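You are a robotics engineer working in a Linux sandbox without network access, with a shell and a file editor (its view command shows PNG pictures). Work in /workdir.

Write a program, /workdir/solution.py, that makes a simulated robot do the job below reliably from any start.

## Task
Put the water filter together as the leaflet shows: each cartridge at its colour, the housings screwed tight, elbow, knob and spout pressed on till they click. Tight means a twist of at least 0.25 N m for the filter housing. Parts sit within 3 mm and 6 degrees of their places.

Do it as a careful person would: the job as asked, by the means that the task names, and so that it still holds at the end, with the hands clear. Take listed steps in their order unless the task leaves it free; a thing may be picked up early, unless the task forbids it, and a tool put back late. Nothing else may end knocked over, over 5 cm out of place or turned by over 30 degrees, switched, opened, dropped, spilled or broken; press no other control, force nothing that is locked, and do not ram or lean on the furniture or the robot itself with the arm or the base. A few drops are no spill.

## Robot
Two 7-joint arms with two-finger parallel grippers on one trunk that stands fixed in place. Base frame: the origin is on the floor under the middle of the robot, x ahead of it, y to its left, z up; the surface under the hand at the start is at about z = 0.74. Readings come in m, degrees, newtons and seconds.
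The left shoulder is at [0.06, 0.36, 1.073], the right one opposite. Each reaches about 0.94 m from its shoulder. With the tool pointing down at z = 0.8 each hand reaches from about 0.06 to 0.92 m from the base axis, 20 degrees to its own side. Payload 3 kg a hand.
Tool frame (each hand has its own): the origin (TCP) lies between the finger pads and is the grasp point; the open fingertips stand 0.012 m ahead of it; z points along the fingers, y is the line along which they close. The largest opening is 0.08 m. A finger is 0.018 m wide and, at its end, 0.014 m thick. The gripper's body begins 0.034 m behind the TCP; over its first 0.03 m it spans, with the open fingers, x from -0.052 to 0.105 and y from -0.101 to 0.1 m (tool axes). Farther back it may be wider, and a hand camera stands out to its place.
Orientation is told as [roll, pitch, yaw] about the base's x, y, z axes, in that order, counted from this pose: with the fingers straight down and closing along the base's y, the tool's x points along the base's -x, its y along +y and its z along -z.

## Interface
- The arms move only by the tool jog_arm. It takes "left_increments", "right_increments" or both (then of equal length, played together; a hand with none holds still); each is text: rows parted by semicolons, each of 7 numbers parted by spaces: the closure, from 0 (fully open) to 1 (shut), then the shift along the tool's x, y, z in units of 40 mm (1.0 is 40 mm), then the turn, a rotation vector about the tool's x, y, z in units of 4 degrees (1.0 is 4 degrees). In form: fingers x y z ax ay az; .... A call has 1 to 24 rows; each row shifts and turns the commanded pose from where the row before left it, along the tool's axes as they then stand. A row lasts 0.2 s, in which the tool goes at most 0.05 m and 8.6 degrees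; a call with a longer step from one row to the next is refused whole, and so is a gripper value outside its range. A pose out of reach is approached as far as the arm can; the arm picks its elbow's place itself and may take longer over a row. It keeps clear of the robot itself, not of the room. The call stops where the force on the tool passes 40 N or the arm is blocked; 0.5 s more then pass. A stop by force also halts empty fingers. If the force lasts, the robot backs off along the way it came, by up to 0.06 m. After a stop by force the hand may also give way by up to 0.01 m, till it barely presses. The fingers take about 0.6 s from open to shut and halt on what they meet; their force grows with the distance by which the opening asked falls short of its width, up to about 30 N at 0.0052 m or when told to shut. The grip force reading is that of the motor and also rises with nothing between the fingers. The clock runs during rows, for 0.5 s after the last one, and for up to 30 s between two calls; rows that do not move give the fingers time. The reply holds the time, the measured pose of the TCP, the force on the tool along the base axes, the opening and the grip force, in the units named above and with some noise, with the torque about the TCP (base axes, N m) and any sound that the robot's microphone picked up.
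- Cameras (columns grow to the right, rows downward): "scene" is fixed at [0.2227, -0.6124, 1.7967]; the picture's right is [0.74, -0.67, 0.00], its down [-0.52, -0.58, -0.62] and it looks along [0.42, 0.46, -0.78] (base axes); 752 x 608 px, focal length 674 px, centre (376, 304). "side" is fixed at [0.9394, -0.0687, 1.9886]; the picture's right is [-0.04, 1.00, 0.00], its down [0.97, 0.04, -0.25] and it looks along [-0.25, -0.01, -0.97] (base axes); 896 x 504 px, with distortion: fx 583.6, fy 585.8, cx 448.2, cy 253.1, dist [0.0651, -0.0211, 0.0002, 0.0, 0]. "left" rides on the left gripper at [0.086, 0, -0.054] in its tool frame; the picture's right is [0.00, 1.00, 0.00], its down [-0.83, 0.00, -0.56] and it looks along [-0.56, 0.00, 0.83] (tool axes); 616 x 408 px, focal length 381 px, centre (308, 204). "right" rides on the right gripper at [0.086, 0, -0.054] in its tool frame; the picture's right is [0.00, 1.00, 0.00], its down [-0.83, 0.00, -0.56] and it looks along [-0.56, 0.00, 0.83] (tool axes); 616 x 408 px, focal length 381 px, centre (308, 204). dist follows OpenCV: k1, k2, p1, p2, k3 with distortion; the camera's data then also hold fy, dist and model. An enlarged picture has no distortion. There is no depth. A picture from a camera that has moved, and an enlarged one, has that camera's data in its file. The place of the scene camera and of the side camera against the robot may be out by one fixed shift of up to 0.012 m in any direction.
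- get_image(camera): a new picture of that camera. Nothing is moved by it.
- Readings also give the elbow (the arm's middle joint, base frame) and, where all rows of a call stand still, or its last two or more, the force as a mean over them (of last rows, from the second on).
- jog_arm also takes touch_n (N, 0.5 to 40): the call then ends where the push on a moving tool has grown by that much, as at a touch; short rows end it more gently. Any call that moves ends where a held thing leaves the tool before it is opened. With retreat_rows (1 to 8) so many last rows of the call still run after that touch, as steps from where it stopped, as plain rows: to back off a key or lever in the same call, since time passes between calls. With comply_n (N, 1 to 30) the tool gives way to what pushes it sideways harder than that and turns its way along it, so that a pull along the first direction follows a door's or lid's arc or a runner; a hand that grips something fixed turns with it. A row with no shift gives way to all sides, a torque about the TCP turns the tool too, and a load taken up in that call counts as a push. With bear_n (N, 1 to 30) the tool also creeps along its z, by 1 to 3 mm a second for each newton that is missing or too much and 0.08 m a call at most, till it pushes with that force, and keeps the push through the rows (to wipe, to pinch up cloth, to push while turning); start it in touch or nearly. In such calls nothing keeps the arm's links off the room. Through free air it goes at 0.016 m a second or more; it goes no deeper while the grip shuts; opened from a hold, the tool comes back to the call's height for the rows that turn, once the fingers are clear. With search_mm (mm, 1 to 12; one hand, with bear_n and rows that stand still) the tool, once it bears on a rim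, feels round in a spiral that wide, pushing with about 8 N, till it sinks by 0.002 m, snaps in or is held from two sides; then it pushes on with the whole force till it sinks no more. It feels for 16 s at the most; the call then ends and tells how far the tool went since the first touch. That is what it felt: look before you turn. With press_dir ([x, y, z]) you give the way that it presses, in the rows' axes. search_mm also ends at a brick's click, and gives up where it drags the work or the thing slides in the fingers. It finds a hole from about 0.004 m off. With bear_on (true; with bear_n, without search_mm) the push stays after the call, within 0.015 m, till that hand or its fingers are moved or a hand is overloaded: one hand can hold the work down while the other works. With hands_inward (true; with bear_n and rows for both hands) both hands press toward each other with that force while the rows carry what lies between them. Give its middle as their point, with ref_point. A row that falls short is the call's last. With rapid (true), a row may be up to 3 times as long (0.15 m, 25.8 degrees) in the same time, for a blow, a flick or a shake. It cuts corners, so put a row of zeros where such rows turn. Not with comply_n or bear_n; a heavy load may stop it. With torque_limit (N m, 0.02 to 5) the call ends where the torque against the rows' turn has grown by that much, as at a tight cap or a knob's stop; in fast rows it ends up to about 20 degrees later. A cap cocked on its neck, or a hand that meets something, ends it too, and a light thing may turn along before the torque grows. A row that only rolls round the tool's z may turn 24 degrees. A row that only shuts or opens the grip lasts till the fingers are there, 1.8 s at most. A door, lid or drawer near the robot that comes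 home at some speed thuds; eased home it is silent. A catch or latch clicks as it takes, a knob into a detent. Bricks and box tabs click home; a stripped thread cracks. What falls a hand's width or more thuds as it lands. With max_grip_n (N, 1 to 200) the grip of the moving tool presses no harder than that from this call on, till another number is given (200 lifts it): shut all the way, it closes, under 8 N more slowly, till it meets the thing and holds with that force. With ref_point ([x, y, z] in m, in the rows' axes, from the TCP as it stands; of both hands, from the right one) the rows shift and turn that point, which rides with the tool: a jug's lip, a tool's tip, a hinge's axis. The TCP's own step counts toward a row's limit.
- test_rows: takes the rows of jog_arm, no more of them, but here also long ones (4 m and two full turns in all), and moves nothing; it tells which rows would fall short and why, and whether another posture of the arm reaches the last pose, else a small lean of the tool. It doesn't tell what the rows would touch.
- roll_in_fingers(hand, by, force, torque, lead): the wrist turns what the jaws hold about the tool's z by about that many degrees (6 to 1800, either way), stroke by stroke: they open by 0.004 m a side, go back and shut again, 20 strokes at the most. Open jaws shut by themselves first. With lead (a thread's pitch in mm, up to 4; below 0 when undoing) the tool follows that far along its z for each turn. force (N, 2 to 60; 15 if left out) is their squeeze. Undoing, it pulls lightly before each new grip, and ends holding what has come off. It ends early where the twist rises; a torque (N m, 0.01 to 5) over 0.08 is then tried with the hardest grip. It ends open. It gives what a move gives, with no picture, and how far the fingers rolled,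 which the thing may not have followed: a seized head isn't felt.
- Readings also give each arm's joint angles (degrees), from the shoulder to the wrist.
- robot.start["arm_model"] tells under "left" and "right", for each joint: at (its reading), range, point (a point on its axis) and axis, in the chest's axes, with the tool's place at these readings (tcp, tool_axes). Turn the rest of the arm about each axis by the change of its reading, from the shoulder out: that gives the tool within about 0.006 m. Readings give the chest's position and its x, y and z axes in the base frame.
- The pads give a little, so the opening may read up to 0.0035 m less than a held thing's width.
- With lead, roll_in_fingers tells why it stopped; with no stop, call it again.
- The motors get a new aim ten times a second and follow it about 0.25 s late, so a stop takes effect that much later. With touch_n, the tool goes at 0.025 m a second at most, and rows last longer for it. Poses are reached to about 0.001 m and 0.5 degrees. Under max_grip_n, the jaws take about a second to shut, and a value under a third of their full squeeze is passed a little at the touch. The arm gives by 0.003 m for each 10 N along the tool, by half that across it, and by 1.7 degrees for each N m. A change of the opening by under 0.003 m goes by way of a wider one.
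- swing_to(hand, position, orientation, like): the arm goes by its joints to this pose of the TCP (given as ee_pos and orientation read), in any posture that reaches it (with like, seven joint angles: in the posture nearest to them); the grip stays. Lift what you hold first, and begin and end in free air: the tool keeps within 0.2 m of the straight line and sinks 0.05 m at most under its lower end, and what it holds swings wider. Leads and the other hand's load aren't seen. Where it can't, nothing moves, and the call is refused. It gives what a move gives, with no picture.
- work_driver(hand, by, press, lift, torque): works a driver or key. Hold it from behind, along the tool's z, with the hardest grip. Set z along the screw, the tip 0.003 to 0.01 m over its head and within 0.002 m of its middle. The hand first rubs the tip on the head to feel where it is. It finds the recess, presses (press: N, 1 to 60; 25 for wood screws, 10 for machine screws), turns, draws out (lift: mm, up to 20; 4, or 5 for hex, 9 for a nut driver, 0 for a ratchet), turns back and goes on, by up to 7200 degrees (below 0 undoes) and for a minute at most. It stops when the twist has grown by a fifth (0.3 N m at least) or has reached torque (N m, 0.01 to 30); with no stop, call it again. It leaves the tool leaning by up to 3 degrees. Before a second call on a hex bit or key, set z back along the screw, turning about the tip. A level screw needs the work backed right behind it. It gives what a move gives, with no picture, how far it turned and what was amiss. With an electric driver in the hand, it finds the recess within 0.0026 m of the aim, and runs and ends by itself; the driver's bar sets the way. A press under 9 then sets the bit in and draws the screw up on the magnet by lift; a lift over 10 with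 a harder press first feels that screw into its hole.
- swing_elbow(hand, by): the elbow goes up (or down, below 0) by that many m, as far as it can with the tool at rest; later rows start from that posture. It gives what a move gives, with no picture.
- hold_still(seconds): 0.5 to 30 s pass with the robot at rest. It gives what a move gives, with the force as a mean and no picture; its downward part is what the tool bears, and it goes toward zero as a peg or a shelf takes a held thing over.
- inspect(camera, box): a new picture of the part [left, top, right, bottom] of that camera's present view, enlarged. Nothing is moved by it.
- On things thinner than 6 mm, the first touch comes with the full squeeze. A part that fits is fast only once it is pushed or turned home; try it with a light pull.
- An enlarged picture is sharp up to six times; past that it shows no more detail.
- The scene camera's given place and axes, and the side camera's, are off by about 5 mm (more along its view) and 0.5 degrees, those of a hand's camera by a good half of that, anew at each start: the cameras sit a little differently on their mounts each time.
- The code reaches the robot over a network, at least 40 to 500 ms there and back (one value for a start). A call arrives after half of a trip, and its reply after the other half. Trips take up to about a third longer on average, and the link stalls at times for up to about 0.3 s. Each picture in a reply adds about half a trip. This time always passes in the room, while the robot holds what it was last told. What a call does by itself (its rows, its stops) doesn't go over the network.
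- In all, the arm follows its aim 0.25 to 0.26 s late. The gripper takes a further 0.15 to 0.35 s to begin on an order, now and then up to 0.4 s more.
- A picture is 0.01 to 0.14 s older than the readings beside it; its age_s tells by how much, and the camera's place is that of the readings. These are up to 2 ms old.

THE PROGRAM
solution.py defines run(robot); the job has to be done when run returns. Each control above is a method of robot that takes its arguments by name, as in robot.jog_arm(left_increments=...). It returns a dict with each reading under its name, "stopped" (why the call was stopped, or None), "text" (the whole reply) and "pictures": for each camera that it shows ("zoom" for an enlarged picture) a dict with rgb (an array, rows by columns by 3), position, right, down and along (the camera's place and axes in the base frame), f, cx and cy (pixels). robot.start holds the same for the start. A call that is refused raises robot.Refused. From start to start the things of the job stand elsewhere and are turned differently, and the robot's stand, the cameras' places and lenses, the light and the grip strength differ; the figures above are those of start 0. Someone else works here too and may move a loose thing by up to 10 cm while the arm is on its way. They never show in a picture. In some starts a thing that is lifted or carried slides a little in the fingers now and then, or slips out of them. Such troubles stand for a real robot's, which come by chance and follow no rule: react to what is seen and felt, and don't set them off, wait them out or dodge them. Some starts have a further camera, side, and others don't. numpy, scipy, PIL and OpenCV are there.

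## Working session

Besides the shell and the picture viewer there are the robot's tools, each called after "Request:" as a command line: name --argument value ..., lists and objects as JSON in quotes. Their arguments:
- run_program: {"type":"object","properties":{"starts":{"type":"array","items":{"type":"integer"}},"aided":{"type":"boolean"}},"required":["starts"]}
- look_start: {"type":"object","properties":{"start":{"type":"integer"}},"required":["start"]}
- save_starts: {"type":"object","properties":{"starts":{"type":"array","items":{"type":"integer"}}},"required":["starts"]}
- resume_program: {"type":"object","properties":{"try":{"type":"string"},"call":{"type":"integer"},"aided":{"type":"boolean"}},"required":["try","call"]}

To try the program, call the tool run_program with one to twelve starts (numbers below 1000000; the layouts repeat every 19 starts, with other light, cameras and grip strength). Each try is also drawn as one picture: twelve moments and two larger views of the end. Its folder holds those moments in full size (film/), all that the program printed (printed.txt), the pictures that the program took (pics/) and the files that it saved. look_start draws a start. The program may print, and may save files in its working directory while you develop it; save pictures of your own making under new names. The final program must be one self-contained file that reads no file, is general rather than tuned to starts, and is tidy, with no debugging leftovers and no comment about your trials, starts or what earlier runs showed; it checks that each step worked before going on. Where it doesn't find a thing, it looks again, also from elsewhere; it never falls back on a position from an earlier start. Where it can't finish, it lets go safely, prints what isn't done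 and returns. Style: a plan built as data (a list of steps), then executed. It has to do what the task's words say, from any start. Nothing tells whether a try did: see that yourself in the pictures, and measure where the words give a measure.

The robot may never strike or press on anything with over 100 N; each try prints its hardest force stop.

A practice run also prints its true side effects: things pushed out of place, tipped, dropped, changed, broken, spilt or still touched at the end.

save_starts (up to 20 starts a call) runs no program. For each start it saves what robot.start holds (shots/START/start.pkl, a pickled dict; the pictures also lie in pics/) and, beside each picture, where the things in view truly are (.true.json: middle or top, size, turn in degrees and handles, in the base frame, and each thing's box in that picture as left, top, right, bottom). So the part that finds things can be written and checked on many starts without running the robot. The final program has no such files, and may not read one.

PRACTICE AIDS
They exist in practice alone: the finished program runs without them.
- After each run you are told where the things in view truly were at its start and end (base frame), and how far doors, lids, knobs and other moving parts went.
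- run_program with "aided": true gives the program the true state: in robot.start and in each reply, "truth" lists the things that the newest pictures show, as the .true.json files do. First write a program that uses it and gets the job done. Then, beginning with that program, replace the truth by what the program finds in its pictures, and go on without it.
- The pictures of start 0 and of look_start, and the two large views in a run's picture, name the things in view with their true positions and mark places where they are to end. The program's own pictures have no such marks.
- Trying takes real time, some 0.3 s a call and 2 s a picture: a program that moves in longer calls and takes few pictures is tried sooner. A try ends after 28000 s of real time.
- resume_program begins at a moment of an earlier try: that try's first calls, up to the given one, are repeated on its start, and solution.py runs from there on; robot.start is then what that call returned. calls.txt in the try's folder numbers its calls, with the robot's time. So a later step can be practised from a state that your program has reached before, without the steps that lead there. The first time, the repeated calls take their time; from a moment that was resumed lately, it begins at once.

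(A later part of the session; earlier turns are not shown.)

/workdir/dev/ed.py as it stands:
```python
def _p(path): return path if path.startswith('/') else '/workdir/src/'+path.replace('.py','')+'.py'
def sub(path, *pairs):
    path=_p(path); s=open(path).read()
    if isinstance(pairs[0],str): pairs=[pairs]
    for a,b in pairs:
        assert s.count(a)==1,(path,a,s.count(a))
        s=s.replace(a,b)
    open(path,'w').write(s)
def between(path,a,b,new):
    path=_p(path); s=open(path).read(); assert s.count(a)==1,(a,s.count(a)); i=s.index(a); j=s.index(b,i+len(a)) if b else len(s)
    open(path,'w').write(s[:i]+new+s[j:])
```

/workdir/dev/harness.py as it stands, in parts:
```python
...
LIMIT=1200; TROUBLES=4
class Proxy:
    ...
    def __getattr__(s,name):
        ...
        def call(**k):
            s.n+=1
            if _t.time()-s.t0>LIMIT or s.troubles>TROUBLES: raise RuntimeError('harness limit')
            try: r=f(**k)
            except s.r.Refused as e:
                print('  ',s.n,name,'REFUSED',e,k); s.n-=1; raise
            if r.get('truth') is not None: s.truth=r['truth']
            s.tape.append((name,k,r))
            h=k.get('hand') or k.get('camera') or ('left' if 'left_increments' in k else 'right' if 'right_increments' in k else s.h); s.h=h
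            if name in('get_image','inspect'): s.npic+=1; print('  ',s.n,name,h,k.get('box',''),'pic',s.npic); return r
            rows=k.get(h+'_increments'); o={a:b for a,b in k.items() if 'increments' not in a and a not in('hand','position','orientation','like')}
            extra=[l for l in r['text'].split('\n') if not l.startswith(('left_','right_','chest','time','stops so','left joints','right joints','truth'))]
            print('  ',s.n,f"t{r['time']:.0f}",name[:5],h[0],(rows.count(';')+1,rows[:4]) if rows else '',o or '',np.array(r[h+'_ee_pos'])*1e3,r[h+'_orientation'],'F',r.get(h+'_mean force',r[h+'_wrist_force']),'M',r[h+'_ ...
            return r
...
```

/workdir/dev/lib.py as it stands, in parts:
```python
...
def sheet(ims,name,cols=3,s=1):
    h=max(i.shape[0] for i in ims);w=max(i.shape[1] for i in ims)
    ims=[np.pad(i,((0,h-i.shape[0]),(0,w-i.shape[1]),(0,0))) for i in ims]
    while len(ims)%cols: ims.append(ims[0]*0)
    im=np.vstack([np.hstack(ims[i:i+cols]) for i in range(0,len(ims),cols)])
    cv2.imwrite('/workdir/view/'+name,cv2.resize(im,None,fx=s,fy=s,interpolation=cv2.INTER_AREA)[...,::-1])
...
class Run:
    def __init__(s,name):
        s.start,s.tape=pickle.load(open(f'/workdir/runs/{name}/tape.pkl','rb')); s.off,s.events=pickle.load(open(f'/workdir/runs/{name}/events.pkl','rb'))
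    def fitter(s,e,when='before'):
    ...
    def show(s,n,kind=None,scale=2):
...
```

Request:
run_program --starts '[0,1,2,3,4,5,7,8,10,14,16,18]' --aided true

```text
start 0: the program ran to its end; ended at 275 s after 154 calls; force stops 0; side effects: none; picture: runs/020_start0/film.png
truly, at the start (base frame, m): sealing ring middle [0.639, 0.212, 0.76], turned 88.0 degrees; sediment cartridge middle [0.832, 0.276, 0.795], turned -17.0 degrees; sealing ring middle [0.734, 0.21, 0.76], turned 88.0 degrees; carbon cartridge middle [0.798, 0.459, 0.787], turned -128.0 degrees; sealing ring middle [0.829, 0.207, 0.76], turned 88.0 degrees; mineral cartridge middle [0.781, 0.347, 0.795], turned -107.0 degrees; thimble strainer middle [0.619, -0.033, 0.754], turned 169.0 degrees; filter housing middle [0.565, -0.472, 0.767], turned 121.0 degrees; filter housing middle [0.759, -0.362, 0.802], turned 155.0 degrees; filter housing middle [0.895, -0.412, 0.802], turned -31.0 degrees; inlet elbow middle [0.654, -0.297, 0.77], turned -51.0 degrees; tap knob middle [0.819, -0.231, 0.76], turned -153.0 degrees; swivel spout middle [0.927, -0.315, 0.753], turned 164.0 degrees; lemon curd jar middle [0.542, -0.772, 0.775], turned -90.0 degrees; plum jam jar middle [0.542, -0.877, 0.775], turned -90.0 degrees; cartridge board middle [0.735, 0.265, 0.75], turned -92.0 degrees
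truly, at the end (base frame, m): sealing ring middle [0.639, 0.212, 0.76], turned 88.0 degrees; sediment cartridge middle [0.832, 0.276, 0.795], turned -17.0 degrees; sealing ring middle [0.734, 0.21, 0.76], turned 88.0 degrees; carbon cartridge middle [0.798, 0.459, 0.787], turned -128.0 degrees; sealing ring middle [0.829, 0.207, 0.76], turned 88.0 degrees; mineral cartridge middle [0.781, 0.347, 0.795], turned -107.0 degrees; thimble strainer middle [0.619, -0.033, 0.754], turned 169.0 degrees; filter housing middle [0.565, -0.472, 0.767], turned 121.0 degrees; filter housing middle [0.759, -0.362, 0.802], turned 155.0 degrees; filter housing middle [0.895, -0.412, 0.802], turned -31.0 degrees; inlet elbow middle [0.727, 0.086, 0.796], turned -89.0 degrees; tap knob middle [0.727, -0.022, 0.79], turned 177.0 degrees; swivel spout middle [0.927, -0.315, 0.753], turned 164.0 degrees; housing board middle [0.767, -0.327, 0.754], turned -90.0 degrees; water filter base middle [0.767, -0.022, 0.768], turned -90.0 degrees
spout clicke..nto its post: no grasp reaches it where it was seen
spout clicke..nto its post: no grasp reaches it where it was seen
spout clicke..nto its post: no grasp reaches it where it was seen
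spout clicke..nto its post: no grasp reaches it where it was seen
spout clicke..nto its post: no grasp reaches it where it was seen
CRASH RuntimeError: harness limit

start 1: the program ran to its end; ended at 298 s after 187 calls; force stops 0; side effects: none; picture: runs/020_start1/film.png
truly, at the start (base frame, m): sealing ring middle [0.522, 0.225, 0.76], turned 102.0 degrees; sediment cartridge middle [0.687, 0.15, 0.776], turned -177.0 degrees; sealing ring middle [0.615, 0.245, 0.76], turned 102.0 degrees; carbon cartridge middle [0.505, 0.304, 0.795], turned -32.0 degrees; sealing ring middle [0.708, 0.265, 0.76], turned 102.0 degrees; mineral cartridge middle [0.547, 0.162, 0.795], turned -64.0 degrees; thimble strainer middle [0.614, -0.179, 0.754], turned -121.0 degrees; filter housing middle [0.435, -0.409, 0.767], turned 86.0 degrees; filter housing middle [0.647, -0.5, 0.794], turned -98.0 degrees; filter housing middle [0.774, -0.522, 0.767], turned 10.0 degrees; inlet elbow middle [0.576, -0.369, 0.77], turned 103.0 degrees; tap knob middle [0.656, -0.376, 0.76], turned 147.0 degrees; swivel spout middle [0.779, -0.306, 0.753], turned -131.0 degrees; cartridge board middle [0.603, 0.298, 0.75], turned -78.0 degrees; water filter base middle [0.667, -0.022, 0.768], turned -90.0 degrees; housing board middle [0.667, -0.327, 0.754], turned -90.0 degrees
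truly, at the end (base frame, m): sealing ring middle [0.522, 0.225, 0.76], turned 102.0 degrees; sediment cartridge middle [0.687, 0.15, 0.776], turned -177.0 degrees; sealing ring middle [0.615, 0.245, 0.76], turned 102.0 degrees; carbon cartridge middle [0.505, 0.304, 0.795], turned -32.0 degrees; sealing ring middle [0.708, 0.265, 0.76], turned 102.0 degrees; mineral cartridge middle [0.547, 0.162, 0.795], turned -64.0 degrees; thimble strainer middle [0.614, -0.179, 0.754], turned -121.0 degrees; filter housing middle [0.435, -0.409, 0.767], turned 86.0 degrees; filter housing middle [0.647, -0.5, 0.794], turned -98.0 degrees; filter housing middle [0.774, -0.522, 0.767], turned 10.0 degrees; inlet elbow middle [0.627, 0.086, 0.796], turned -90.0 degrees; tap knob middle [0.627, -0.022, 0.79], turned -33.0 degrees; swivel spout middle [0.819, -0.305, 0.753], turned -111.0 degrees; housing board middle [0.667, -0.327, 0.754], turned -90.0 degrees; leaflet middle [0.937, -0.022, 0.873], turned -90.0 degrees; water filter base middle [0.667, -0.022, 0.768], turned -90.0 degrees
spout clicke..nto its post: the fingers closed to 0.035 m on the spout
spout clicke..nto its post: the fingers closed to 0.000 m on the spout
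spout clicke..nto its post: the fingers closed to 0.000 m on the spout
spout clicke..nto its post: things have been moved
spout clicke..nto its post: the fingers closed to 0.000 m on the spout
CRASH RuntimeError: harness limit

start 2: the program ran to its end; ended at 346 s after 202 calls; force stops 0; side effects: none; picture: runs/020_start2/film.png
truly, at the start (base frame, m): sealing ring middle [0.574, 0.375, 0.76], turned 91.0 degrees; sediment cartridge middle [0.688, 0.541, 0.795], turned 106.0 degrees; sealing ring middle [0.669, 0.377, 0.76], turned 91.0 degrees; carbon cartridge middle [0.468, 0.393, 0.787], turned -70.0 degrees; sealing ring middle [0.764, 0.378, 0.76], turned 91.0 degrees; mineral cartridge middle [0.636, 0.436, 0.795], turned -173.0 degrees; thimble strainer middle [0.784, -0.161, 0.762], turned 140.0 degrees; filter housing middle [0.529, -0.238, 0.802], turned 10.0 degrees; filter housing middle [0.63, -0.368, 0.794], turned -82.0 degrees; filter housing middle [0.788, -0.269, 0.802], turned 33.0 degrees; inlet elbow middle [0.634, -0.104, 0.77], turned -91.0 degrees; tap knob middle [0.671, -0.184, 0.76], turned 39.0 degrees; swivel spout middle [0.825, -0.124, 0.753], turned -123.0 degrees; housing board middle [0.673, -0.167, 0.754], turned -91.0 degrees; water filter base middle [0.667, 0.128, 0.768], turned -90.0 degrees; cartridge board middle [0.669, 0.432, 0.75], turned -89.0 degrees
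truly, at the end (base frame, m): sealing ring middle [0.574, 0.375, 0.76], turned 91.0 degrees; sediment cartridge middle [0.688, 0.541, 0.795], turned 106.0 degrees; sealing ring middle [0.669, 0.377, 0.76], turned 91.0 degrees; carbon cartridge middle [0.468, 0.393, 0.787], turned -70.0 degrees; sealing ring middle [0.764, 0.378, 0.76], turned 91.0 degrees; mineral cartridge middle [0.636, 0.436, 0.795], turned -173.0 degrees; thimble strainer middle [0.786, -0.162, 0.762], turned 140.0 degrees; filter housing middle [0.531, -0.237, 0.802], turned 9.0 degrees; filter housing middle [0.63, -0.368, 0.794], turned -82.0 degrees; filter housing middle [0.705, -0.149, 0.776], turned 44.0 degrees; inlet elbow middle [0.627, 0.236, 0.796], turned -90.0 degrees; tap knob middle [0.627, 0.128, 0.79], turned -132.0 degrees; swivel spout middle [0.832, -0.111, 0.753], turned -126.0 degrees; housing board middle [0.675, -0.168, 0.754], turned -91.0 degrees; leaflet middle [0.945, 0.136, 0.873], turned -91.0 degrees; water filter base middle [0.667, 0.128, 0.768], turned -90.0 degrees
spout clicke..nto its post: reaching: stopped in row 1 (right hand): TOUCH
spout clicke..nto its post: the housing slipped out
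spout clicke..nto its post: the fingers closed to 0.036 m on the spout
spout clicke..nto its post: the fingers closed to 0.000 m on the spout
spout clicke..nto its post: the spout is not where it was
CRASH RuntimeError: harness limit

start 3: the program ran to its end; ended at 637 s after 411 calls; force stops 0; side effects: none; picture: runs/020_start3/film.png
truly, at the start (base frame, m): sealing ring middle [0.565, 0.252, 0.76], turned 91.0 degrees; sediment cartridge middle [0.892, 0.313, 0.787], turned 3.0 degrees; sealing ring middle [0.66, 0.254, 0.76], turned 91.0 degrees; carbon cartridge middle [0.478, 0.471, 0.787], turned -75.0 degrees; sealing ring middle [0.755, 0.255, 0.76], turned 91.0 degrees; mineral cartridge middle [0.709, 0.503, 0.758], turned 7.0 degrees; thimble strainer middle [0.466, -0.235, 0.754], turned 33.0 degrees; filter housing middle [0.553, -0.306, 0.802], turned 138.0 degrees; filter housing middle [0.656, -0.298, 0.802], turned 152.0 degrees; filter housing middle [0.868, -0.44, 0.767], turned 40.0 degrees; inlet elbow middle [0.638, -0.221, 0.77], turned 43.0 degrees; tap knob middle [0.713, -0.22, 0.76], turned 64.0 degrees; swivel spout middle [0.786, -0.251, 0.754], turned 97.0 degrees; cartridge board middle [0.659, 0.309, 0.75], turned -89.0 degrees; housing board middle [0.666, -0.273, 0.754], turned -86.0 degrees; water filter base middle [0.667, 0.028, 0.768], turned -90.0 degrees
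truly, at the end (base frame, m): sealing ring middle [0.565, 0.252, 0.76], turned 91.0 degrees; sediment cartridge middle [0.892, 0.313, 0.787], turned 3.0 degrees; sealing ring middle [0.66, 0.254, 0.76], turned 91.0 degrees; carbon cartridge middle [0.478, 0.471, 0.787], turned -75.0 degrees; sealing ring middle [0.755, 0.255, 0.76], turned 91.0 degrees; mineral cartridge middle [0.709, 0.503, 0.758], turned 7.0 degrees; thimble strainer middle [0.466, -0.235, 0.754], turned 33.0 degrees; filter housing middle [0.553, -0.306, 0.802], turned 138.0 degrees; filter housing middle [0.656, -0.298, 0.802], turned 152.0 degrees; filter housing middle [0.868, -0.44, 0.767], turned 40.0 degrees; inlet elbow middle [0.626, 0.136, 0.796], turned -90.0 degrees; tap knob middle [0.626, 0.028, 0.79], turned -127.0 degrees; swivel spout middle [0.646, -0.164, 0.772], turned -160.0 degrees; water filter base middle [0.666, 0.028, 0.768], turned -90.0 degrees
knob clicked..nto its stem: things have been moved
spout clicke..nto its post: the spout does not go onto its seat
spout clicke..nto its post: the spout is not where it was
CRASH RuntimeError: harness limit

start 4: the program ran to its end; ended at 612 s after 485 calls; force stops 0; side effects: wf spout is still touched; picture: runs/020_start4/film.png
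truly, at the start (base frame, m): sealing ring middle [0.559, 0.188, 0.76], turned 84.0 degrees; sediment cartridge middle [0.796, 0.279, 0.795], turned 20.0 degrees; sealing ring middle [0.653, 0.177, 0.76], turned 84.0 degrees; carbon cartridge middle [0.618, 0.269, 0.795], turned 6.0 degrees; sealing ring middle [0.747, 0.167, 0.76], turned 84.0 degrees; mineral cartridge middle [0.725, 0.338, 0.795], turned -161.0 degrees; thimble strainer middle [0.553, -0.403, 0.762], turned -33.0 degrees; filter housing middle [0.481, -0.554, 0.794], turned -1.0 degrees; filter housing middle [0.67, -0.581, 0.767], turned 174.0 degrees; filter housing middle [0.862, -0.539, 0.767], turned -143.0 degrees; inlet elbow middle [0.627, -0.416, 0.77], turned 123.0 degrees; tap knob middle [0.687, -0.39, 0.76], turned 8.0 degrees; swivel spout middle [0.844, -0.426, 0.756], turned -167.0 degrees; housing board middle [0.667, -0.377, 0.754], turned -90.0 degrees; water filter base middle [0.667, -0.072, 0.768], turned -90.0 degrees; cartridge board middle [0.659, 0.232, 0.75], turned -96.0 degrees
truly, at the end (base frame, m): sealing ring middle [0.559, 0.188, 0.76], turned 84.0 degrees; sediment cartridge middle [0.796, 0.279, 0.795], turned 20.0 degrees; sealing ring middle [0.653, 0.177, 0.76], turned 84.0 degrees; carbon cartridge middle [0.618, 0.269, 0.795], turned 6.0 degrees; sealing ring middle [0.747, 0.167, 0.76], turned 84.0 degrees; mineral cartridge middle [0.725, 0.338, 0.795], turned -161.0 degrees; thimble strainer middle [0.553, -0.403, 0.762], turned -33.0 degrees; filter housing middle [0.481, -0.554, 0.794], turned -1.0 degrees; filter housing middle [0.67, -0.581, 0.767], turned 174.0 degrees; filter housing middle [0.862, -0.539, 0.767], turned -143.0 degrees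; inlet elbow middle [0.627, 0.036, 0.796], turned -89.0 degrees; tap knob middle [0.627, -0.072, 0.79], turned -127.0 degrees; swivel spout middle [0.626, -0.192, 0.868], turned -89.0 degrees; water filter base middle [0.667, -0.072, 0.768], turned -90.0 degrees; housing board middle [0.667, -0.377, 0.754], turned -90.0 degrees; leaflet middle [0.944, -0.072, 0.873], turned -91.0 degrees
spout clicke..nto its post: the spout is not where it was
CRASH RuntimeError: harness limit

start 5: the program ran to its end; ended at 561 s after 309 calls; force stops 1, the hardest at 40 N; side effects: none; picture: runs/020_start5/film.png
truly, at the start (base frame, m): sealing ring middle [0.576, 0.391, 0.76], turned 90.0 degrees; sediment cartridge middle [0.741, 0.477, 0.795], turned 19.0 degrees; sealing ring middle [0.671, 0.39, 0.76], turned 90.0 degrees; carbon cartridge middle [0.401, 0.331, 0.787], turned -152.0 degrees; sealing ring middle [0.766, 0.39, 0.76], turned 90.0 degrees; mineral cartridge middle [0.578, 0.472, 0.795], turned -164.0 degrees; thimble strainer middle [0.441, 0.105, 0.754], turned -72.0 degrees; filter housing middle [0.552, -0.285, 0.802], turned -98.0 degrees; filter housing middle [0.635, -0.241, 0.802], turned 91.0 degrees; filter housing middle [0.769, -0.242, 0.802], turned -7.0 degrees; inlet elbow middle [0.603, -0.15, 0.77], turned -139.0 degrees; tap knob middle [0.662, -0.049, 0.757], turned 170.0 degrees; swivel spout middle [0.853, -0.124, 0.751], turned -68.0 degrees; water filter base middle [0.667, 0.128, 0.768], turned -90.0 degrees; housing board middle [0.633, -0.181, 0.754], turned -89.0 degrees; cartridge board middle [0.672, 0.445, 0.75], turned -90.0 degrees
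truly, at the end (base frame, m): sealing ring middle [0.576, 0.391, 0.76], turned 90.0 degrees; sediment cartridge middle [0.703, 0.53, 0.766], turned 35.0 degrees; sealing ring middle [0.671, 0.39, 0.76], turned 90.0 degrees; carbon cartridge middle [0.401, 0.331, 0.787], turned -152.0 degrees; sealing ring middle [0.766, 0.39, 0.76], turned 90.0 degrees; mineral cartridge middle [0.578, 0.472, 0.795], turned -165.0 degrees; thimble strainer middle [0.441, 0.105, 0.754], turned -72.0 degrees; filter housing middle [0.552, -0.285, 0.802], turned -98.0 degrees; filter housing middle [0.635, -0.241, 0.802], turned 91.0 degrees; filter housing middle [0.769, -0.242, 0.802], turned -7.0 degrees; inlet elbow middle [0.626, 0.236, 0.796], turned -90.0 degrees; tap knob middle [0.627, 0.128, 0.79], turned 69.0 degrees; swivel spout middle [0.542, -0.437, 0.75], turned -110.0 degrees; address label middle [0.632, -0.612, 0.815], turned -90.0 degrees; label feeder middle [0.658, -0.612, 0.777], turned -90.0 degrees; housing board middle [0.633, -0.181, 0.754], turned -89.0 degrees
spout clicke..nto its post: the base is not to be seen
spout clicke..nto its post: the spout slipped out
spout clicke..nto its post: the base is not to be seen
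spout clicke..nto its post: the base is not to be seen
spout clicke..nto its post: the fingers closed to 0.000 m on the spout
CRASH RuntimeError: harness limit

start 7: the program ran to its end; ended at 140 s after 69 calls; force stops 0; side effects: none; picture: runs/020_start7/film.png
truly, at the start (base frame, m): sealing ring middle [0.56, 0.276, 0.76], turned 86.0 degrees; sediment cartridge middle [0.731, 0.358, 0.795], turned -21.0 degrees; sealing ring middle [0.655, 0.269, 0.76], turned 86.0 degrees; carbon cartridge middle [0.669, 0.506, 0.758], turned 167.0 degrees; sealing ring middle [0.75, 0.262, 0.76], turned 86.0 degrees; mineral cartridge middle [0.634, 0.351, 0.795], turned 172.0 degrees; thimble strainer middle [0.774, 0.051, 0.754], turned -62.0 degrees; filter housing middle [0.548, -0.332, 0.802], turned 63.0 degrees; filter housing middle [0.649, -0.321, 0.802], turned -169.0 degrees; filter housing middle [0.864, -0.439, 0.767], turned -124.0 degrees; inlet elbow middle [0.679, -0.133, 0.753], turned 1.0 degrees; tap knob middle [0.737, -0.261, 0.76], turned -176.0 degrees; swivel spout middle [0.834, -0.241, 0.753], turned -91.0 degrees; housing board middle [0.663, -0.276, 0.754], turned -93.0 degrees; cartridge board middle [0.659, 0.324, 0.75], turned -94.0 degrees; water filter base middle [0.667, 0.028, 0.768], turned -90.0 degrees
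truly, at the end (base frame, m): sealing ring middle [0.56, 0.276, 0.76], turned 86.0 degrees; sediment cartridge middle [0.731, 0.358, 0.795], turned -21.0 degrees; sealing ring middle [0.655, 0.269, 0.76], turned 86.0 degrees; carbon cartridge middle [0.669, 0.506, 0.758], turned 167.0 degrees; sealing ring middle [0.75, 0.262, 0.76], turned 86.0 degrees; mineral cartridge middle [0.634, 0.351, 0.795], turned 172.0 degrees; thimble strainer middle [0.774, 0.051, 0.754], turned -62.0 degrees; filter housing middle [0.548, -0.332, 0.802], turned 63.0 degrees; filter housing middle [0.649, -0.321, 0.802], turned -169.0 degrees; filter housing middle [0.864, -0.439, 0.767], turned -124.0 degrees; inlet elbow middle [0.679, -0.133, 0.753], turned 1.0 degrees; tap knob middle [0.737, -0.261, 0.76], turned -176.0 degrees; swivel spout middle [0.834, -0.241, 0.753], turned -91.0 degrees; water filter base middle [0.667, 0.028, 0.768], turned -90.0 degrees; housing board middle [0.663, -0.276, 0.754], turned -93.0 degrees; leaflet middle [0.937, 0.028, 0.873], turned -90.0 degrees
elbow clicke..to the inlet: no grasp reaches it where it was seen
elbow clicke..to the inlet: no grasp reaches it where it was seen
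elbow clicke..to the inlet: no grasp reaches it where it was seen
elbow clicke..to the inlet: no grasp reaches it where it was seen
elbow clicke..to the inlet: no grasp reaches it where it was seen
CRASH RuntimeError: harness limit

start 8: the program ran to its end; ended at 463 s after 293 calls; force stops 0; side effects: wf spout is still touched; picture: runs/020_start8/film.png
truly, at the start (base frame, m): sealing ring middle [0.573, 0.385, 0.76], turned 90.0 degrees; sediment cartridge middle [0.8, 0.256, 0.757], turned -173.0 degrees; sealing ring middle [0.668, 0.385, 0.76], turned 90.0 degrees; carbon cartridge middle [0.386, 0.319, 0.787], turned -169.0 degrees; sealing ring middle [0.763, 0.386, 0.76], turned 90.0 degrees; mineral cartridge middle [0.638, 0.463, 0.795], turned -179.0 degrees; thimble strainer middle [0.68, -0.17, 0.762], turned -35.0 degrees; filter housing middle [0.442, -0.14, 0.794], turned -4.0 degrees; filter housing middle [0.667, -0.237, 0.802], turned 90.0 degrees; filter housing middle [0.756, -0.28, 0.802], turned 14.0 degrees; inlet elbow middle [0.635, -0.034, 0.755], turned 148.0 degrees; tap knob middle [0.719, -0.047, 0.758], turned -113.0 degrees; swivel spout middle [0.775, -0.126, 0.821], turned -90.0 degrees; cartridge board middle [0.667, 0.44, 0.75], turned -90.0 degrees; housing board middle [0.667, -0.177, 0.754], turned -90.0 degrees; water filter base middle [0.667, 0.128, 0.768], turned -90.0 degrees
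truly, at the end (base frame, m): sediment cartridge middle [0.8, 0.256, 0.757], turned -173.0 degrees; sealing ring middle [0.668, 0.385, 0.76], turned 90.0 degrees; carbon cartridge middle [0.386, 0.319, 0.787], turned -169.0 degrees; sealing ring middle [0.763, 0.386, 0.76], turned 90.0 degrees; mineral cartridge middle [0.638, 0.463, 0.795], turned -179.0 degrees; thimble strainer middle [0.68, -0.17, 0.762], turned -35.0 degrees; filter housing middle [0.442, -0.14, 0.794], turned -4.0 degrees; filter housing middle [0.667, -0.237, 0.802], turned 90.0 degrees; filter housing middle [0.756, -0.28, 0.802], turned 14.0 degrees; inlet elbow middle [0.627, 0.236, 0.796], turned -90.0 degrees; tap knob middle [0.627, 0.128, 0.79], turned 161.0 degrees; swivel spout middle [0.774, -0.129, 0.82], turned -90.0 degrees; housing board middle [0.667, -0.177, 0.754], turned -90.0 degrees; leaflet middle [0.937, 0.128, 0.873], turned -90.0 degrees; water filter base middle [0.667, 0.128, 0.768], turned -90.0 degrees
elbow clicke..to the inlet: the elbow lies otherwise than planned
elbow clicke..to the inlet: the elbow sits awkwardly in the fingers
spout clicke..nto its post: reaching: stopped in row 1 (right hand): TOUCH
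spout clicke..nto its post: reaching: stopped in row 1 (left hand): TOUCH
spout clicke..nto its post: reaching: stopped in row 1 (right hand): TOUCH
CRASH RuntimeError: harness limit

start 10: the program ran to its end; ended at 377 s after 223 calls; force stops 0; side effects: wf spout is still touched; picture: runs/020_start10/film.png
truly, at the start (base frame, m): sealing ring middle [0.557, 0.309, 0.76], turned 88.0 degrees; sediment cartridge middle [0.869, 0.455, 0.758], turned -87.0 degrees; sealing ring middle [0.652, 0.306, 0.76], turned 88.0 degrees; carbon cartridge middle [0.541, 0.554, 0.757], turned -5.0 degrees; sealing ring middle [0.747, 0.303, 0.76], turned 88.0 degrees; mineral cartridge middle [0.679, 0.415, 0.795], turned 85.0 degrees; thimble strainer middle [0.476, 0.029, 0.754], turned -117.0 degrees; filter housing middle [0.571, -0.236, 0.802], turned 8.0 degrees; filter housing middle [0.591, -0.4, 0.794], turned 159.0 degrees; filter housing middle [0.841, -0.399, 0.767], turned 34.0 degrees; inlet elbow middle [0.6, -0.155, 0.77], turned 6.0 degrees; tap knob middle [0.713, -0.203, 0.76], turned -115.0 degrees; swivel spout middle [0.816, -0.209, 0.756], turned 170.0 degrees; cartridge board middle [0.654, 0.361, 0.75], turned -92.0 degrees; housing board middle [0.667, -0.227, 0.754], turned -90.0 degrees; water filter base middle [0.667, 0.078, 0.768], turned -90.0 degrees
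truly, at the end (base frame, m): sealing ring middle [0.557, 0.309, 0.76], turned 88.0 degrees; sediment cartridge middle [0.869, 0.455, 0.758], turned -87.0 degrees; sealing ring middle [0.652, 0.306, 0.76], turned 88.0 degrees; carbon cartridge middle [0.541, 0.554, 0.757], turned -5.0 degrees; sealing ring middle [0.747, 0.303, 0.76], turned 88.0 degrees; mineral cartridge middle [0.679, 0.415, 0.795], turned 85.0 degrees; thimble strainer middle [0.476, 0.029, 0.754], turned -117.0 degrees; filter housing middle [0.571, -0.236, 0.802], turned 8.0 degrees; filter housing middle [0.591, -0.4, 0.794], turned 159.0 degrees; filter housing middle [0.841, -0.399, 0.767], turned 34.0 degrees; inlet elbow middle [0.627, 0.186, 0.796], turned -90.0 degrees; tap knob middle [0.627, 0.078, 0.79], turned 75.0 degrees; swivel spout middle [0.834, -0.205, 0.753], turned 177.0 degrees; housing board middle [0.667, -0.227, 0.754], turned -90.0 degrees; leaflet middle [0.938, 0.085, 0.873], turned -91.0 degrees; water filter base middle [0.667, 0.078, 0.768], turned -90.0 degrees
knob clicked..nto its stem: things have been moved
spout clicke..nto its post: the fingers closed to 0.035 m on the spout
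spout clicke..nto its post: the fingers closed to 0.000 m on the spout
spout clicke..nto its post: things have been moved
spout clicke..nto its post: the fingers closed to 0.000 m on the spout
CRASH RuntimeError: harness limit

start 14: the program ran to its end; ended at 555 s after 295 calls; force stops 0; side effects: none; picture: runs/020_start14/film.png
truly, at the start (base frame, m): sealing ring middle [0.57, 0.221, 0.76], turned 92.0 degrees; sediment cartridge middle [0.796, 0.313, 0.795], turned 172.0 degrees; sealing ring middle [0.665, 0.224, 0.76], turned 92.0 degrees; carbon cartridge middle [0.44, 0.259, 0.758], turned -89.0 degrees; sealing ring middle [0.76, 0.228, 0.76], turned 92.0 degrees; mineral cartridge middle [0.604, 0.379, 0.795], turned 118.0 degrees; thimble strainer middle [0.596, -0.324, 0.762], turned 77.0 degrees; filter housing middle [0.529, -0.382, 0.802], turned -79.0 degrees; filter housing middle [0.627, -0.397, 0.802], turned -32.0 degrees; filter housing middle [0.855, -0.478, 0.767], turned 68.0 degrees; inlet elbow middle [0.641, -0.196, 0.753], turned 166.0 degrees; tap knob middle [0.667, -0.286, 0.76], turned -66.0 degrees; swivel spout middle [0.732, -0.345, 0.757], turned 100.0 degrees; water filter base middle [0.667, -0.022, 0.768], turned -90.0 degrees; housing board middle [0.627, -0.362, 0.754], turned -83.0 degrees; cartridge board middle [0.663, 0.279, 0.75], turned -88.0 degrees
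truly, at the end (base frame, m): sealing ring middle [0.57, 0.221, 0.76], turned 92.0 degrees; sediment cartridge middle [0.796, 0.313, 0.795], turned 172.0 degrees; sealing ring middle [0.665, 0.224, 0.76], turned 92.0 degrees; carbon cartridge middle [0.44, 0.259, 0.758], turned -89.0 degrees; sealing ring middle [0.76, 0.228, 0.76], turned 92.0 degrees; mineral cartridge middle [0.604, 0.379, 0.795], turned 118.0 degrees; thimble strainer middle [0.596, -0.324, 0.762], turned 77.0 degrees; filter housing middle [0.529, -0.382, 0.802], turned -79.0 degrees; filter housing middle [0.627, -0.397, 0.802], turned -32.0 degrees; filter housing middle [0.855, -0.478, 0.767], turned 68.0 degrees; inlet elbow middle [0.627, 0.086, 0.796], turned -90.0 degrees; tap knob middle [0.627, -0.022, 0.79], turned 114.0 degrees; swivel spout middle [0.627, -0.146, 0.847], turned -91.0 degrees
elbow clicke..to the inlet: the elbow sits awkwardly in the fingers
elbow clicke..to the inlet: the elbow slipped out
The water filter is put together.

start 16: the program ran to its end; ended at 344 s after 197 calls; force stops 0; side effects: none; picture: runs/020_start16/film.png
truly, at the start (base frame, m): sealing ring middle [0.575, 0.167, 0.76], turned 91.0 degrees; sediment cartridge middle [0.728, 0.31, 0.795], turned -149.0 degrees; sealing ring middle [0.67, 0.169, 0.76], turned 91.0 degrees; carbon cartridge middle [0.44, 0.124, 0.787], turned -129.0 degrees; sealing ring middle [0.765, 0.17, 0.76], turned 91.0 degrees; mineral cartridge middle [0.619, 0.244, 0.795], turned 44.0 degrees; thimble strainer middle [0.684, -0.509, 0.754], turned 125.0 degrees; filter housing middle [0.523, -0.465, 0.802], turned -54.0 degrees; filter housing middle [0.615, -0.581, 0.767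], turned -11.0 degrees; filter housing middle [0.801, -0.437, 0.802], turned -30.0 degrees; inlet elbow middle [0.613, -0.413, 0.77], turned 35.0 degrees; tap knob middle [0.69, -0.367, 0.76], turned -19.0 degrees; swivel spout middle [0.803, -0.284, 0.75], turned -174.0 degrees; cartridge board middle [0.669, 0.224, 0.75], turned -89.0 degrees; housing board middle [0.667, -0.377, 0.754], turned -90.0 degrees; water filter base middle [0.667, -0.072, 0.768], turned -90.0 degrees
truly, at the end (base frame, m): sealing ring middle [0.575, 0.167, 0.76], turned 91.0 degrees; sediment cartridge middle [0.728, 0.31, 0.795], turned -149.0 degrees; sealing ring middle [0.67, 0.169, 0.76], turned 91.0 degrees; carbon cartridge middle [0.44, 0.124, 0.787], turned -129.0 degrees; sealing ring middle [0.765, 0.17, 0.76], turned 91.0 degrees; mineral cartridge middle [0.619, 0.244, 0.795], turned 44.0 degrees; thimble strainer middle [0.684, -0.509, 0.754], turned 125.0 degrees; filter housing middle [0.523, -0.465, 0.802], turned -54.0 degrees; filter housing middle [0.615, -0.581, 0.767], turned -11.0 degrees; filter housing middle [0.801, -0.437, 0.802], turned -30.0 degrees; inlet elbow middle [0.708, -0.439, 0.769], turned 77.0 degrees; tap knob middle [0.69, -0.367, 0.76], turned -19.0 degrees; swivel spout middle [0.803, -0.284, 0.75], turned -174.0 degrees
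elbow clicke..to the inlet: the fingers closed to 0.000 m on the elbow
elbow clicke..to the inlet: things have been moved
elbow clicke..to the inlet: things have been moved
elbow clicke..to the inlet: no elbow is to be seen
elbow clicke..to the inlet: no elbow is to be seen
CRASH RuntimeError: harness limit

start 18: the program ran to its end; ended at 460 s after 294 calls; force stops 0; side effects: none; picture: runs/020_start18/film.png
truly, at the start (base frame, m): sealing ring middle [0.621, 0.332, 0.76], turned 88.0 degrees; sediment cartridge middle [0.771, 0.492, 0.795], turned -35.0 degrees; sealing ring middle [0.716, 0.328, 0.76], turned 88.0 degrees; carbon cartridge middle [0.669, 0.23, 0.784], turned 52.0 degrees; sealing ring middle [0.811, 0.324, 0.76], turned 88.0 degrees; mineral cartridge middle [0.728, 0.42, 0.795], turned 144.0 degrees; thimble strainer middle [0.49, -0.172, 0.754], turned -57.0 degrees; filter housing middle [0.62, -0.359, 0.802], turned 79.0 degrees; filter housing middle [0.708, -0.32, 0.802], turned 91.0 degrees; filter housing middle [0.87, -0.461, 0.767], turned -161.0 degrees; inlet elbow middle [0.679, -0.102, 0.753], turned 21.0 degrees; tap knob middle [0.739, -0.205, 0.76], turned -89.0 degrees; swivel spout middle [0.837, -0.251, 0.753], turned -90.0 degrees; water filter base middle [0.717, 0.078, 0.768], turned -90.0 degrees; housing board middle [0.707, -0.26, 0.754], turned -89.0 degrees; cartridge board middle [0.719, 0.383, 0.75], turned -92.0 degrees
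truly, at the end (base frame, m): sealing ring middle [0.621, 0.332, 0.76], turned 88.0 degrees; sediment cartridge middle [0.771, 0.492, 0.795], turned -35.0 degrees; sealing ring middle [0.716, 0.328, 0.76], turned 88.0 degrees; carbon cartridge middle [0.419, 0.279, 0.787], turned -30.0 degrees; sealing ring middle [0.811, 0.324, 0.76], turned 88.0 degrees; mineral cartridge middle [0.728, 0.42, 0.795], turned 144.0 degrees; thimble strainer middle [0.49, -0.172, 0.754], turned -57.0 degrees; filter housing middle [0.621, -0.358, 0.802], turned 79.0 degrees; filter housing middle [0.708, -0.319, 0.802], turned 91.0 degrees; filter housing middle [0.87, -0.461, 0.767], turned -161.0 degrees; inlet elbow middle [0.677, 0.186, 0.796], turned -89.0 degrees; tap knob middle [0.677, 0.078, 0.79], turned -24.0 degrees; swivel spout middle [0.677, -0.046, 0.847], turned -90.0 degrees
The water filter is put together.
```

```bash
cd /workdir; grep -h "END real" runs/020_start*/log.txt | tr '\n' ' '; for s in 3 4; do echo == $s; dev/sm 020_start$s 12 | head -42; done
```

```text
# END real 629s cpu 73s pics 47 # END real 666s cpu 75s pics 51 # END real 791s cpu 78s pics 58 # END real 984s cpu 90s pics 73 # END real 679s cpu 107s pics 86 # END real 886s cpu 79s pics 70 # END real 726s cpu 77s pics 53 # END real 1200s cpu 96s pics 87 # END real 1200s cpu 88s pics 81 # END real 1032s cpu 137s pics 86 # END real 451s cpu 73s pics 31 # END real 887s cpu 83s pics 69 == 3
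146 STEP 12 spout clicked onto its post at call 146 real 579s cpu 65s
146 LEG spout [783.4 -251.1 756.5] tilt 95 -> seat right p0 a-75 t21 r-173/-180 c10.3
153 watch spout [715.7 -282.8 764.4] err [-3.8 0.7 1.5] tilt 95.8/96
163 load spout dtool [1.3 -1.3 -2.8] [0.1 -5.7 0.9] sup 0.71 err [3.4 0. -2.4] tilt 5.7/1
166 load spout dtool [2.1 -0.4 -2. ] [-0. -1. 0.3] sup 0.74 err [3.5 0.8 0.1] tilt 1.1/5
166 base False [0. 0. 0.] 0.37 sup 0.00 err [-0.2 1.4 17.6] tilt 0.0/0
206 load spout dtool [-1.6 0.8 1.3] [-0. 0.8 -0.9] sup 0.73 err [0.7 1.2 -2. ] tilt 1.2/3
206 base False [0. 0. 0.] 0.37 sup 0.00 err [-0.2 1.4 17.6] tilt 0.0/0
213 load spout dtool [1.9 -0.4 -1.2] [-0. -0.6 0.3] sup 0.76 err [0.7 0.8 0.5] tilt 1.0/2
213 base False [0. 0. 0.] 0.43 sup 0.00 err [0. 0.7 17.6] tilt 0.0/0
253 load spout dtool [2.4 0. -0.6] [0. -0.6 -0. ] sup 0.65 err [-0.8 1.5 1.8] tilt 0.7/1
253 base False [0. 0. 0.] 0.43 sup 0.00 err [0. 0.7 17.6] tilt 0.0/0
260 load spout dtool [-0.6 0.6 -3.7] [-0.1 -6.6 -0.6] sup 0.73 err [-0.7 1.8 1. ] tilt 6.5/1
260 base False [0. 0. 0.] 0.46 sup 0.00 err [0.5 0.6 17.6] tilt 0.0/0
295 spout clicke..nto its post: the spout does not go onto its seat
299 load spout dtool [-0. 0.1 -1.2] [0.2 -2.8 -0.2] sup 0.73 err [0.6 1.4 0.5] tilt 94.7/88
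313 LEG spout [416.1 78.4 750.5] tilt 94 -> seat left p0 a-75 t19 r179/-160 c9.1
319 watch spout [345.6 56.7 755.2] err [-2.4 0.1 0.9] tilt 93.9/94
328 load spout dtool [1. -0.9 -5.4] [-0. -7.1 0.5] sup 0.71 err [2.3 1. 0.3] tilt 7.2/1
331 load spout dtool [-1.6 0.5 5. ] [0.1 6.7 -0.6] sup 0.81 err [-1.3 0.1 -1.9] tilt 6.7/7
331 base False [0. 0. 0.] 0.47 sup 0.00 err [-0.9 0.3 17.6] tilt 0.0/0
351 watch spout [625.8 -72.9 774.8] err [-0. -0.4 -3.7] tilt 0.0/0
351 carried spout (array([1.,0.,34.]),np.False_)
351 LEG spout [619. -49.4 845.3] tilt 0 -> home right p4 a0 t0 r-74/91 c0.9
357 watch spout [625.7 -73.2 774.8] err [-1.1 -1.1 -3.7] tilt 0.0/0
367 load spout dtool [0.2 0.6 -0.2] [-0.4 0.1 -0.3] sup 0.67 err [-0.4 0.5 -3.1] tilt 0.5/0
370 load spout dtool [-8.6 -0.8 3. ] [0.3 -3.4 0.6] sup 0.68 err [0.6 4.9 -7.6] tilt 3.4/1
386 spout clicke..nto its post: the spout is not where it was
411 CRASH RuntimeError: harness limit
411 
411 END real 1200s cpu 96s pics 87
== 4
121 STEP 12 spout clicked onto its post at call 121 real 462s cpu 57s
121 LEG spout [843.2 -429.8 753.4] tilt 92 -> [530.5 4.4 753.1] right p2 a90 t7 r106/-180 c16.7
128 watch spout [884.2 -491.7 754.3] err [-1.2 -3.6 -2.5] tilt 92.9/95
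138 load spout dtool [-1.8 0.2 9.7] [-0.1 -5.6 -0.2] sup 0.60 err [2.2 -1.3 -5.4] tilt 84.4/92
148 watch spout [532.3 0.3 756. ] err [3.4 -0.3 0.7] tilt 95.6/94
148 carried spout None
148 LEG spout [461.4 -22.3 750.7] tilt 96 -> seat right p0 a-75 t21 r-1/-90 c9.5
154 watch spout [531.5 0.6 754.6] err [2.6 -0.1 1.1] tilt 94.0/94
163 load spout dtool [1.5 0.9 -4.5] [-0.2 -6.1 -0.6] sup 0.70 err [0.6 2.3 -0.9] tilt 6.0/0
166 load spout dtool [-0.3 0. 0.2] [-0. 0. 0.1] sup 0.71 err [0.1 2.1 -1.3] tilt 0.1/6
204 load spout dtool [1.9 -0.4 0.4] [0.1 -0.3 0.5] sup 0.64 err [-0.2 -4.2 0.4] tilt 0.6/1
207 load spout dtool [-0.1 0. 0.8] [0. 0.4 0. ] sup 0.70 err [-0.2 -3.1 0. ] tilt 0.4/1
245 load spout dtool [-2.8 0.1 -1.3] [0.1 -6. 0.1] sup 0.72 err [-0.4 -4.5 -2.3] tilt 6.1/8
248 load spout dtool [-1.4 1. 3.9] [0.2 5.5 -1. ] sup 0.70 err [0.1 -7.6 -4.8] tilt 5.5/2
266 watch spout [626.6 -171.5 777.2] err [-0.9 -1.6 -1.4] tilt 0.1/0
266 carried spout (array([2.5,0.1,37.1]),np.False_)
266 LEG spout [602.1 -170.6 847.6] tilt 0 -> home right p4 a0 t0 r-2/90 c0.8
272 watch spout [626.7 -171.8 774.1] err [-0.7 -0.7 -4.4] tilt 0.1/0
282 load spout dtool [-25.5 -1.3 -8.6] [0.6 -12.4 2.4] sup 0.59 err [1.2 11. -2.3] tilt 12.3/1
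285 load spout dtool [9.3 0. 4.2] [0.2 4.5 -0. ] sup 0.51 err [0.2 5.5 -4.6] tilt 4.6/13
311 spout clicke..nto its post: the spout is not where it was
317 LEG spout [638.8 -289.1 752.5] tilt 91 -> seat right p0 a-75 t16 r106/-90 c9.2
323 watch spout [643.3 -214.6 752.8] err [-0.8 3. 0.8] tilt 89.5/90
332 load spout dtool [3.2 1.1 -5.8] [-0. -7.6 -0.6] sup 0.64 err [0.7 3.2 2.3] tilt 7.8/1
335 load spout dtool [-2.4 -0. 2.5] [-0. 1.4 0.1] sup 0.70 err [0.4 3.3 -0.2] tilt 1.4/7
374 load spout dtool [4.5 0.4 -1. ] [-0. -0.4 -0.4] sup 0.52 err [0.8 -2.1 3.4] tilt 0.3/1
377 load spout dtool [-3.2 -0. -1.7] [0. -5.8 0. ] sup 0.68 err [1.1 3.5 -0.1] tilt 6.1/1
415 load spout dtool [-0. -0.3 0.7] [-0.1 -0. 0.4] sup 0.65 err [0.6 -0.7 -0.1] tilt 0.3/1
418 load spout dtool [-0.3 -0.5 0.7] [0. 0.6 0.5] sup 0.78 err [0.6 -0.5 -1.4] tilt 0.9/1
460 watch spout [627.4 -170.7 774.1] err [0.8 2.2 -4.4] tilt 0.0/0
460 carried spout (array([1.6,0. ,34. ]),np.False_)
460 LEG spout [651.8 -169.8 844.6] tilt 0 -> home right p4 a0 t0 r-178/90 c0.8
465 watch spout [627.6 -171.6 774.1] err [1. 1. -4.4] tilt 0.0/0
475 load spout dtool [11.8 -2.1 1.5] [0.9 5.8 2.5] sup 0.57 err [1.3 -5. -2.9] tilt 5.9/0
478 load spout dtool [-0.2 0.1 -0. ] [-0.3 -0.2 0.9] sup 0.45 err [1.5 -4.9 -3.8] tilt 0.3/6
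485 CRASH RuntimeError: harness limit
485 
485 END real 1200s cpu 88s pics 81
```

```bash
cd /workdir/dev; cat > /tmp/v.py <<'E'
import sys; sys.path.insert(0,'/workdir/dev')
from lib import *
R=Run('020_start4')
sheet([R.show(n,k,1) for n,k in((163,'see_load'),(166,'see_load'),(282,'see_load'),(285,'see_load'),(475,'see_load'),(272,'watch'))],'a.png',cols=2,s=1.2)
E
OMP_NUM_THREADS=1 python /tmp/v.py
```

```text
Traceback (most recent call last):
  File "/tmp/v.py", line 4, in <module>
    sheet([R.show(n,k,1) for n,k in((163,'see_load'),(166,'see_load'),(282,'see_load'),(285,'see_load'),(475,'see_load'),(272,'watch'))],'a.png',cols=2,s=1.2)
           ~~~~~~^^^^^^^
  File "/workdir/dev/lib.py", line 54, in show
    e=s.event(n,kind); f0,f1=s.fitter(e),s.fitter(e,'after'); v=s.view(f1,n); items=[]
                                                                ~~~~~~^^^^^^
  File "/workdir/dev/lib.py", line 50, in view
    name,k,r=s.tape[n-1-s.off]; a=f.arms[k['camera']=='right']; return View(list(r['pictures'].values())[0],a)
                                         ~^^^^^^^^^^
KeyError: 'camera'
```

View /workdir/view/a.png

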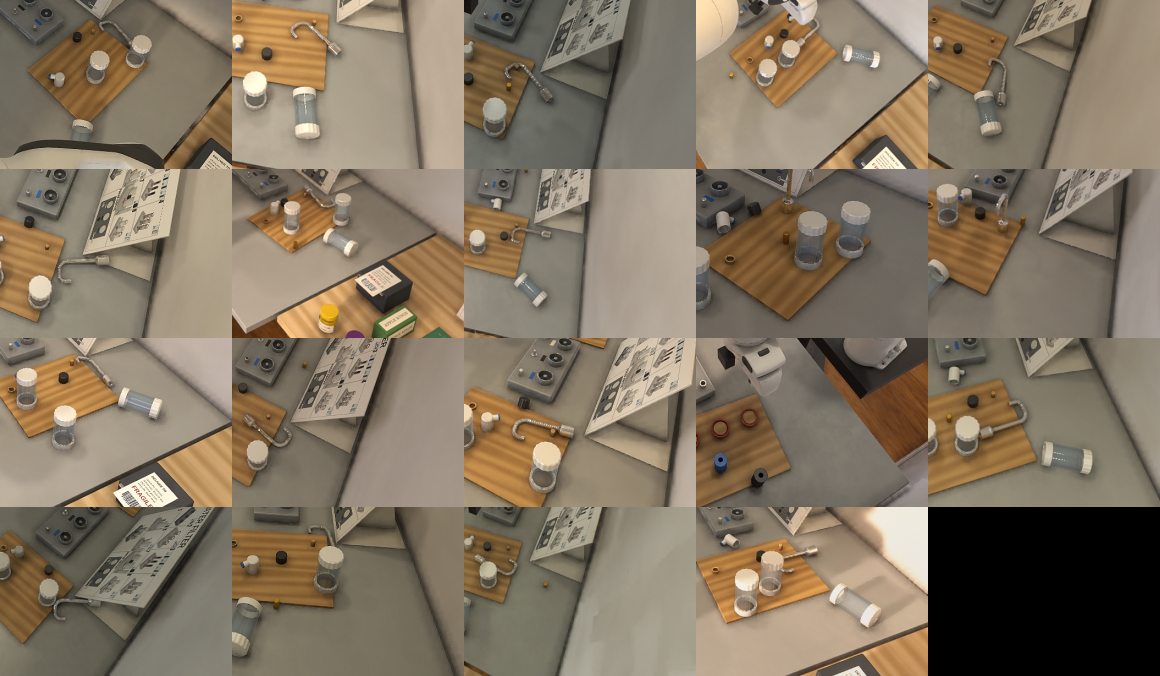

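```bash
cd /workdir/dev; sed -i "s|s.off,s.events=pickle.load(open(f'/workdir/runs/{name}/events.pkl','rb'))|s.off,s.events=pickle.load(open(f'/workdir/runs/{name}/events.pkl','rb')); s.off*=s.off>5|" lib.py; python - <<'E'
from ed import *
sub('/workdir/dev/harness.py',"""            s.n+=1
            if _t.time()-s.t0>LIMIT or s.troubles>TROUBLES: raise RuntimeError('harness limit')
""","""            if _t.time()-s.t0>LIMIT or s.troubles>TROUBLES: raise RuntimeError('harness limit')
            s.n+=1
""")
E
OMP_NUM_THREADS=1 python /tmp/v.py
```

```text
(no output)
```

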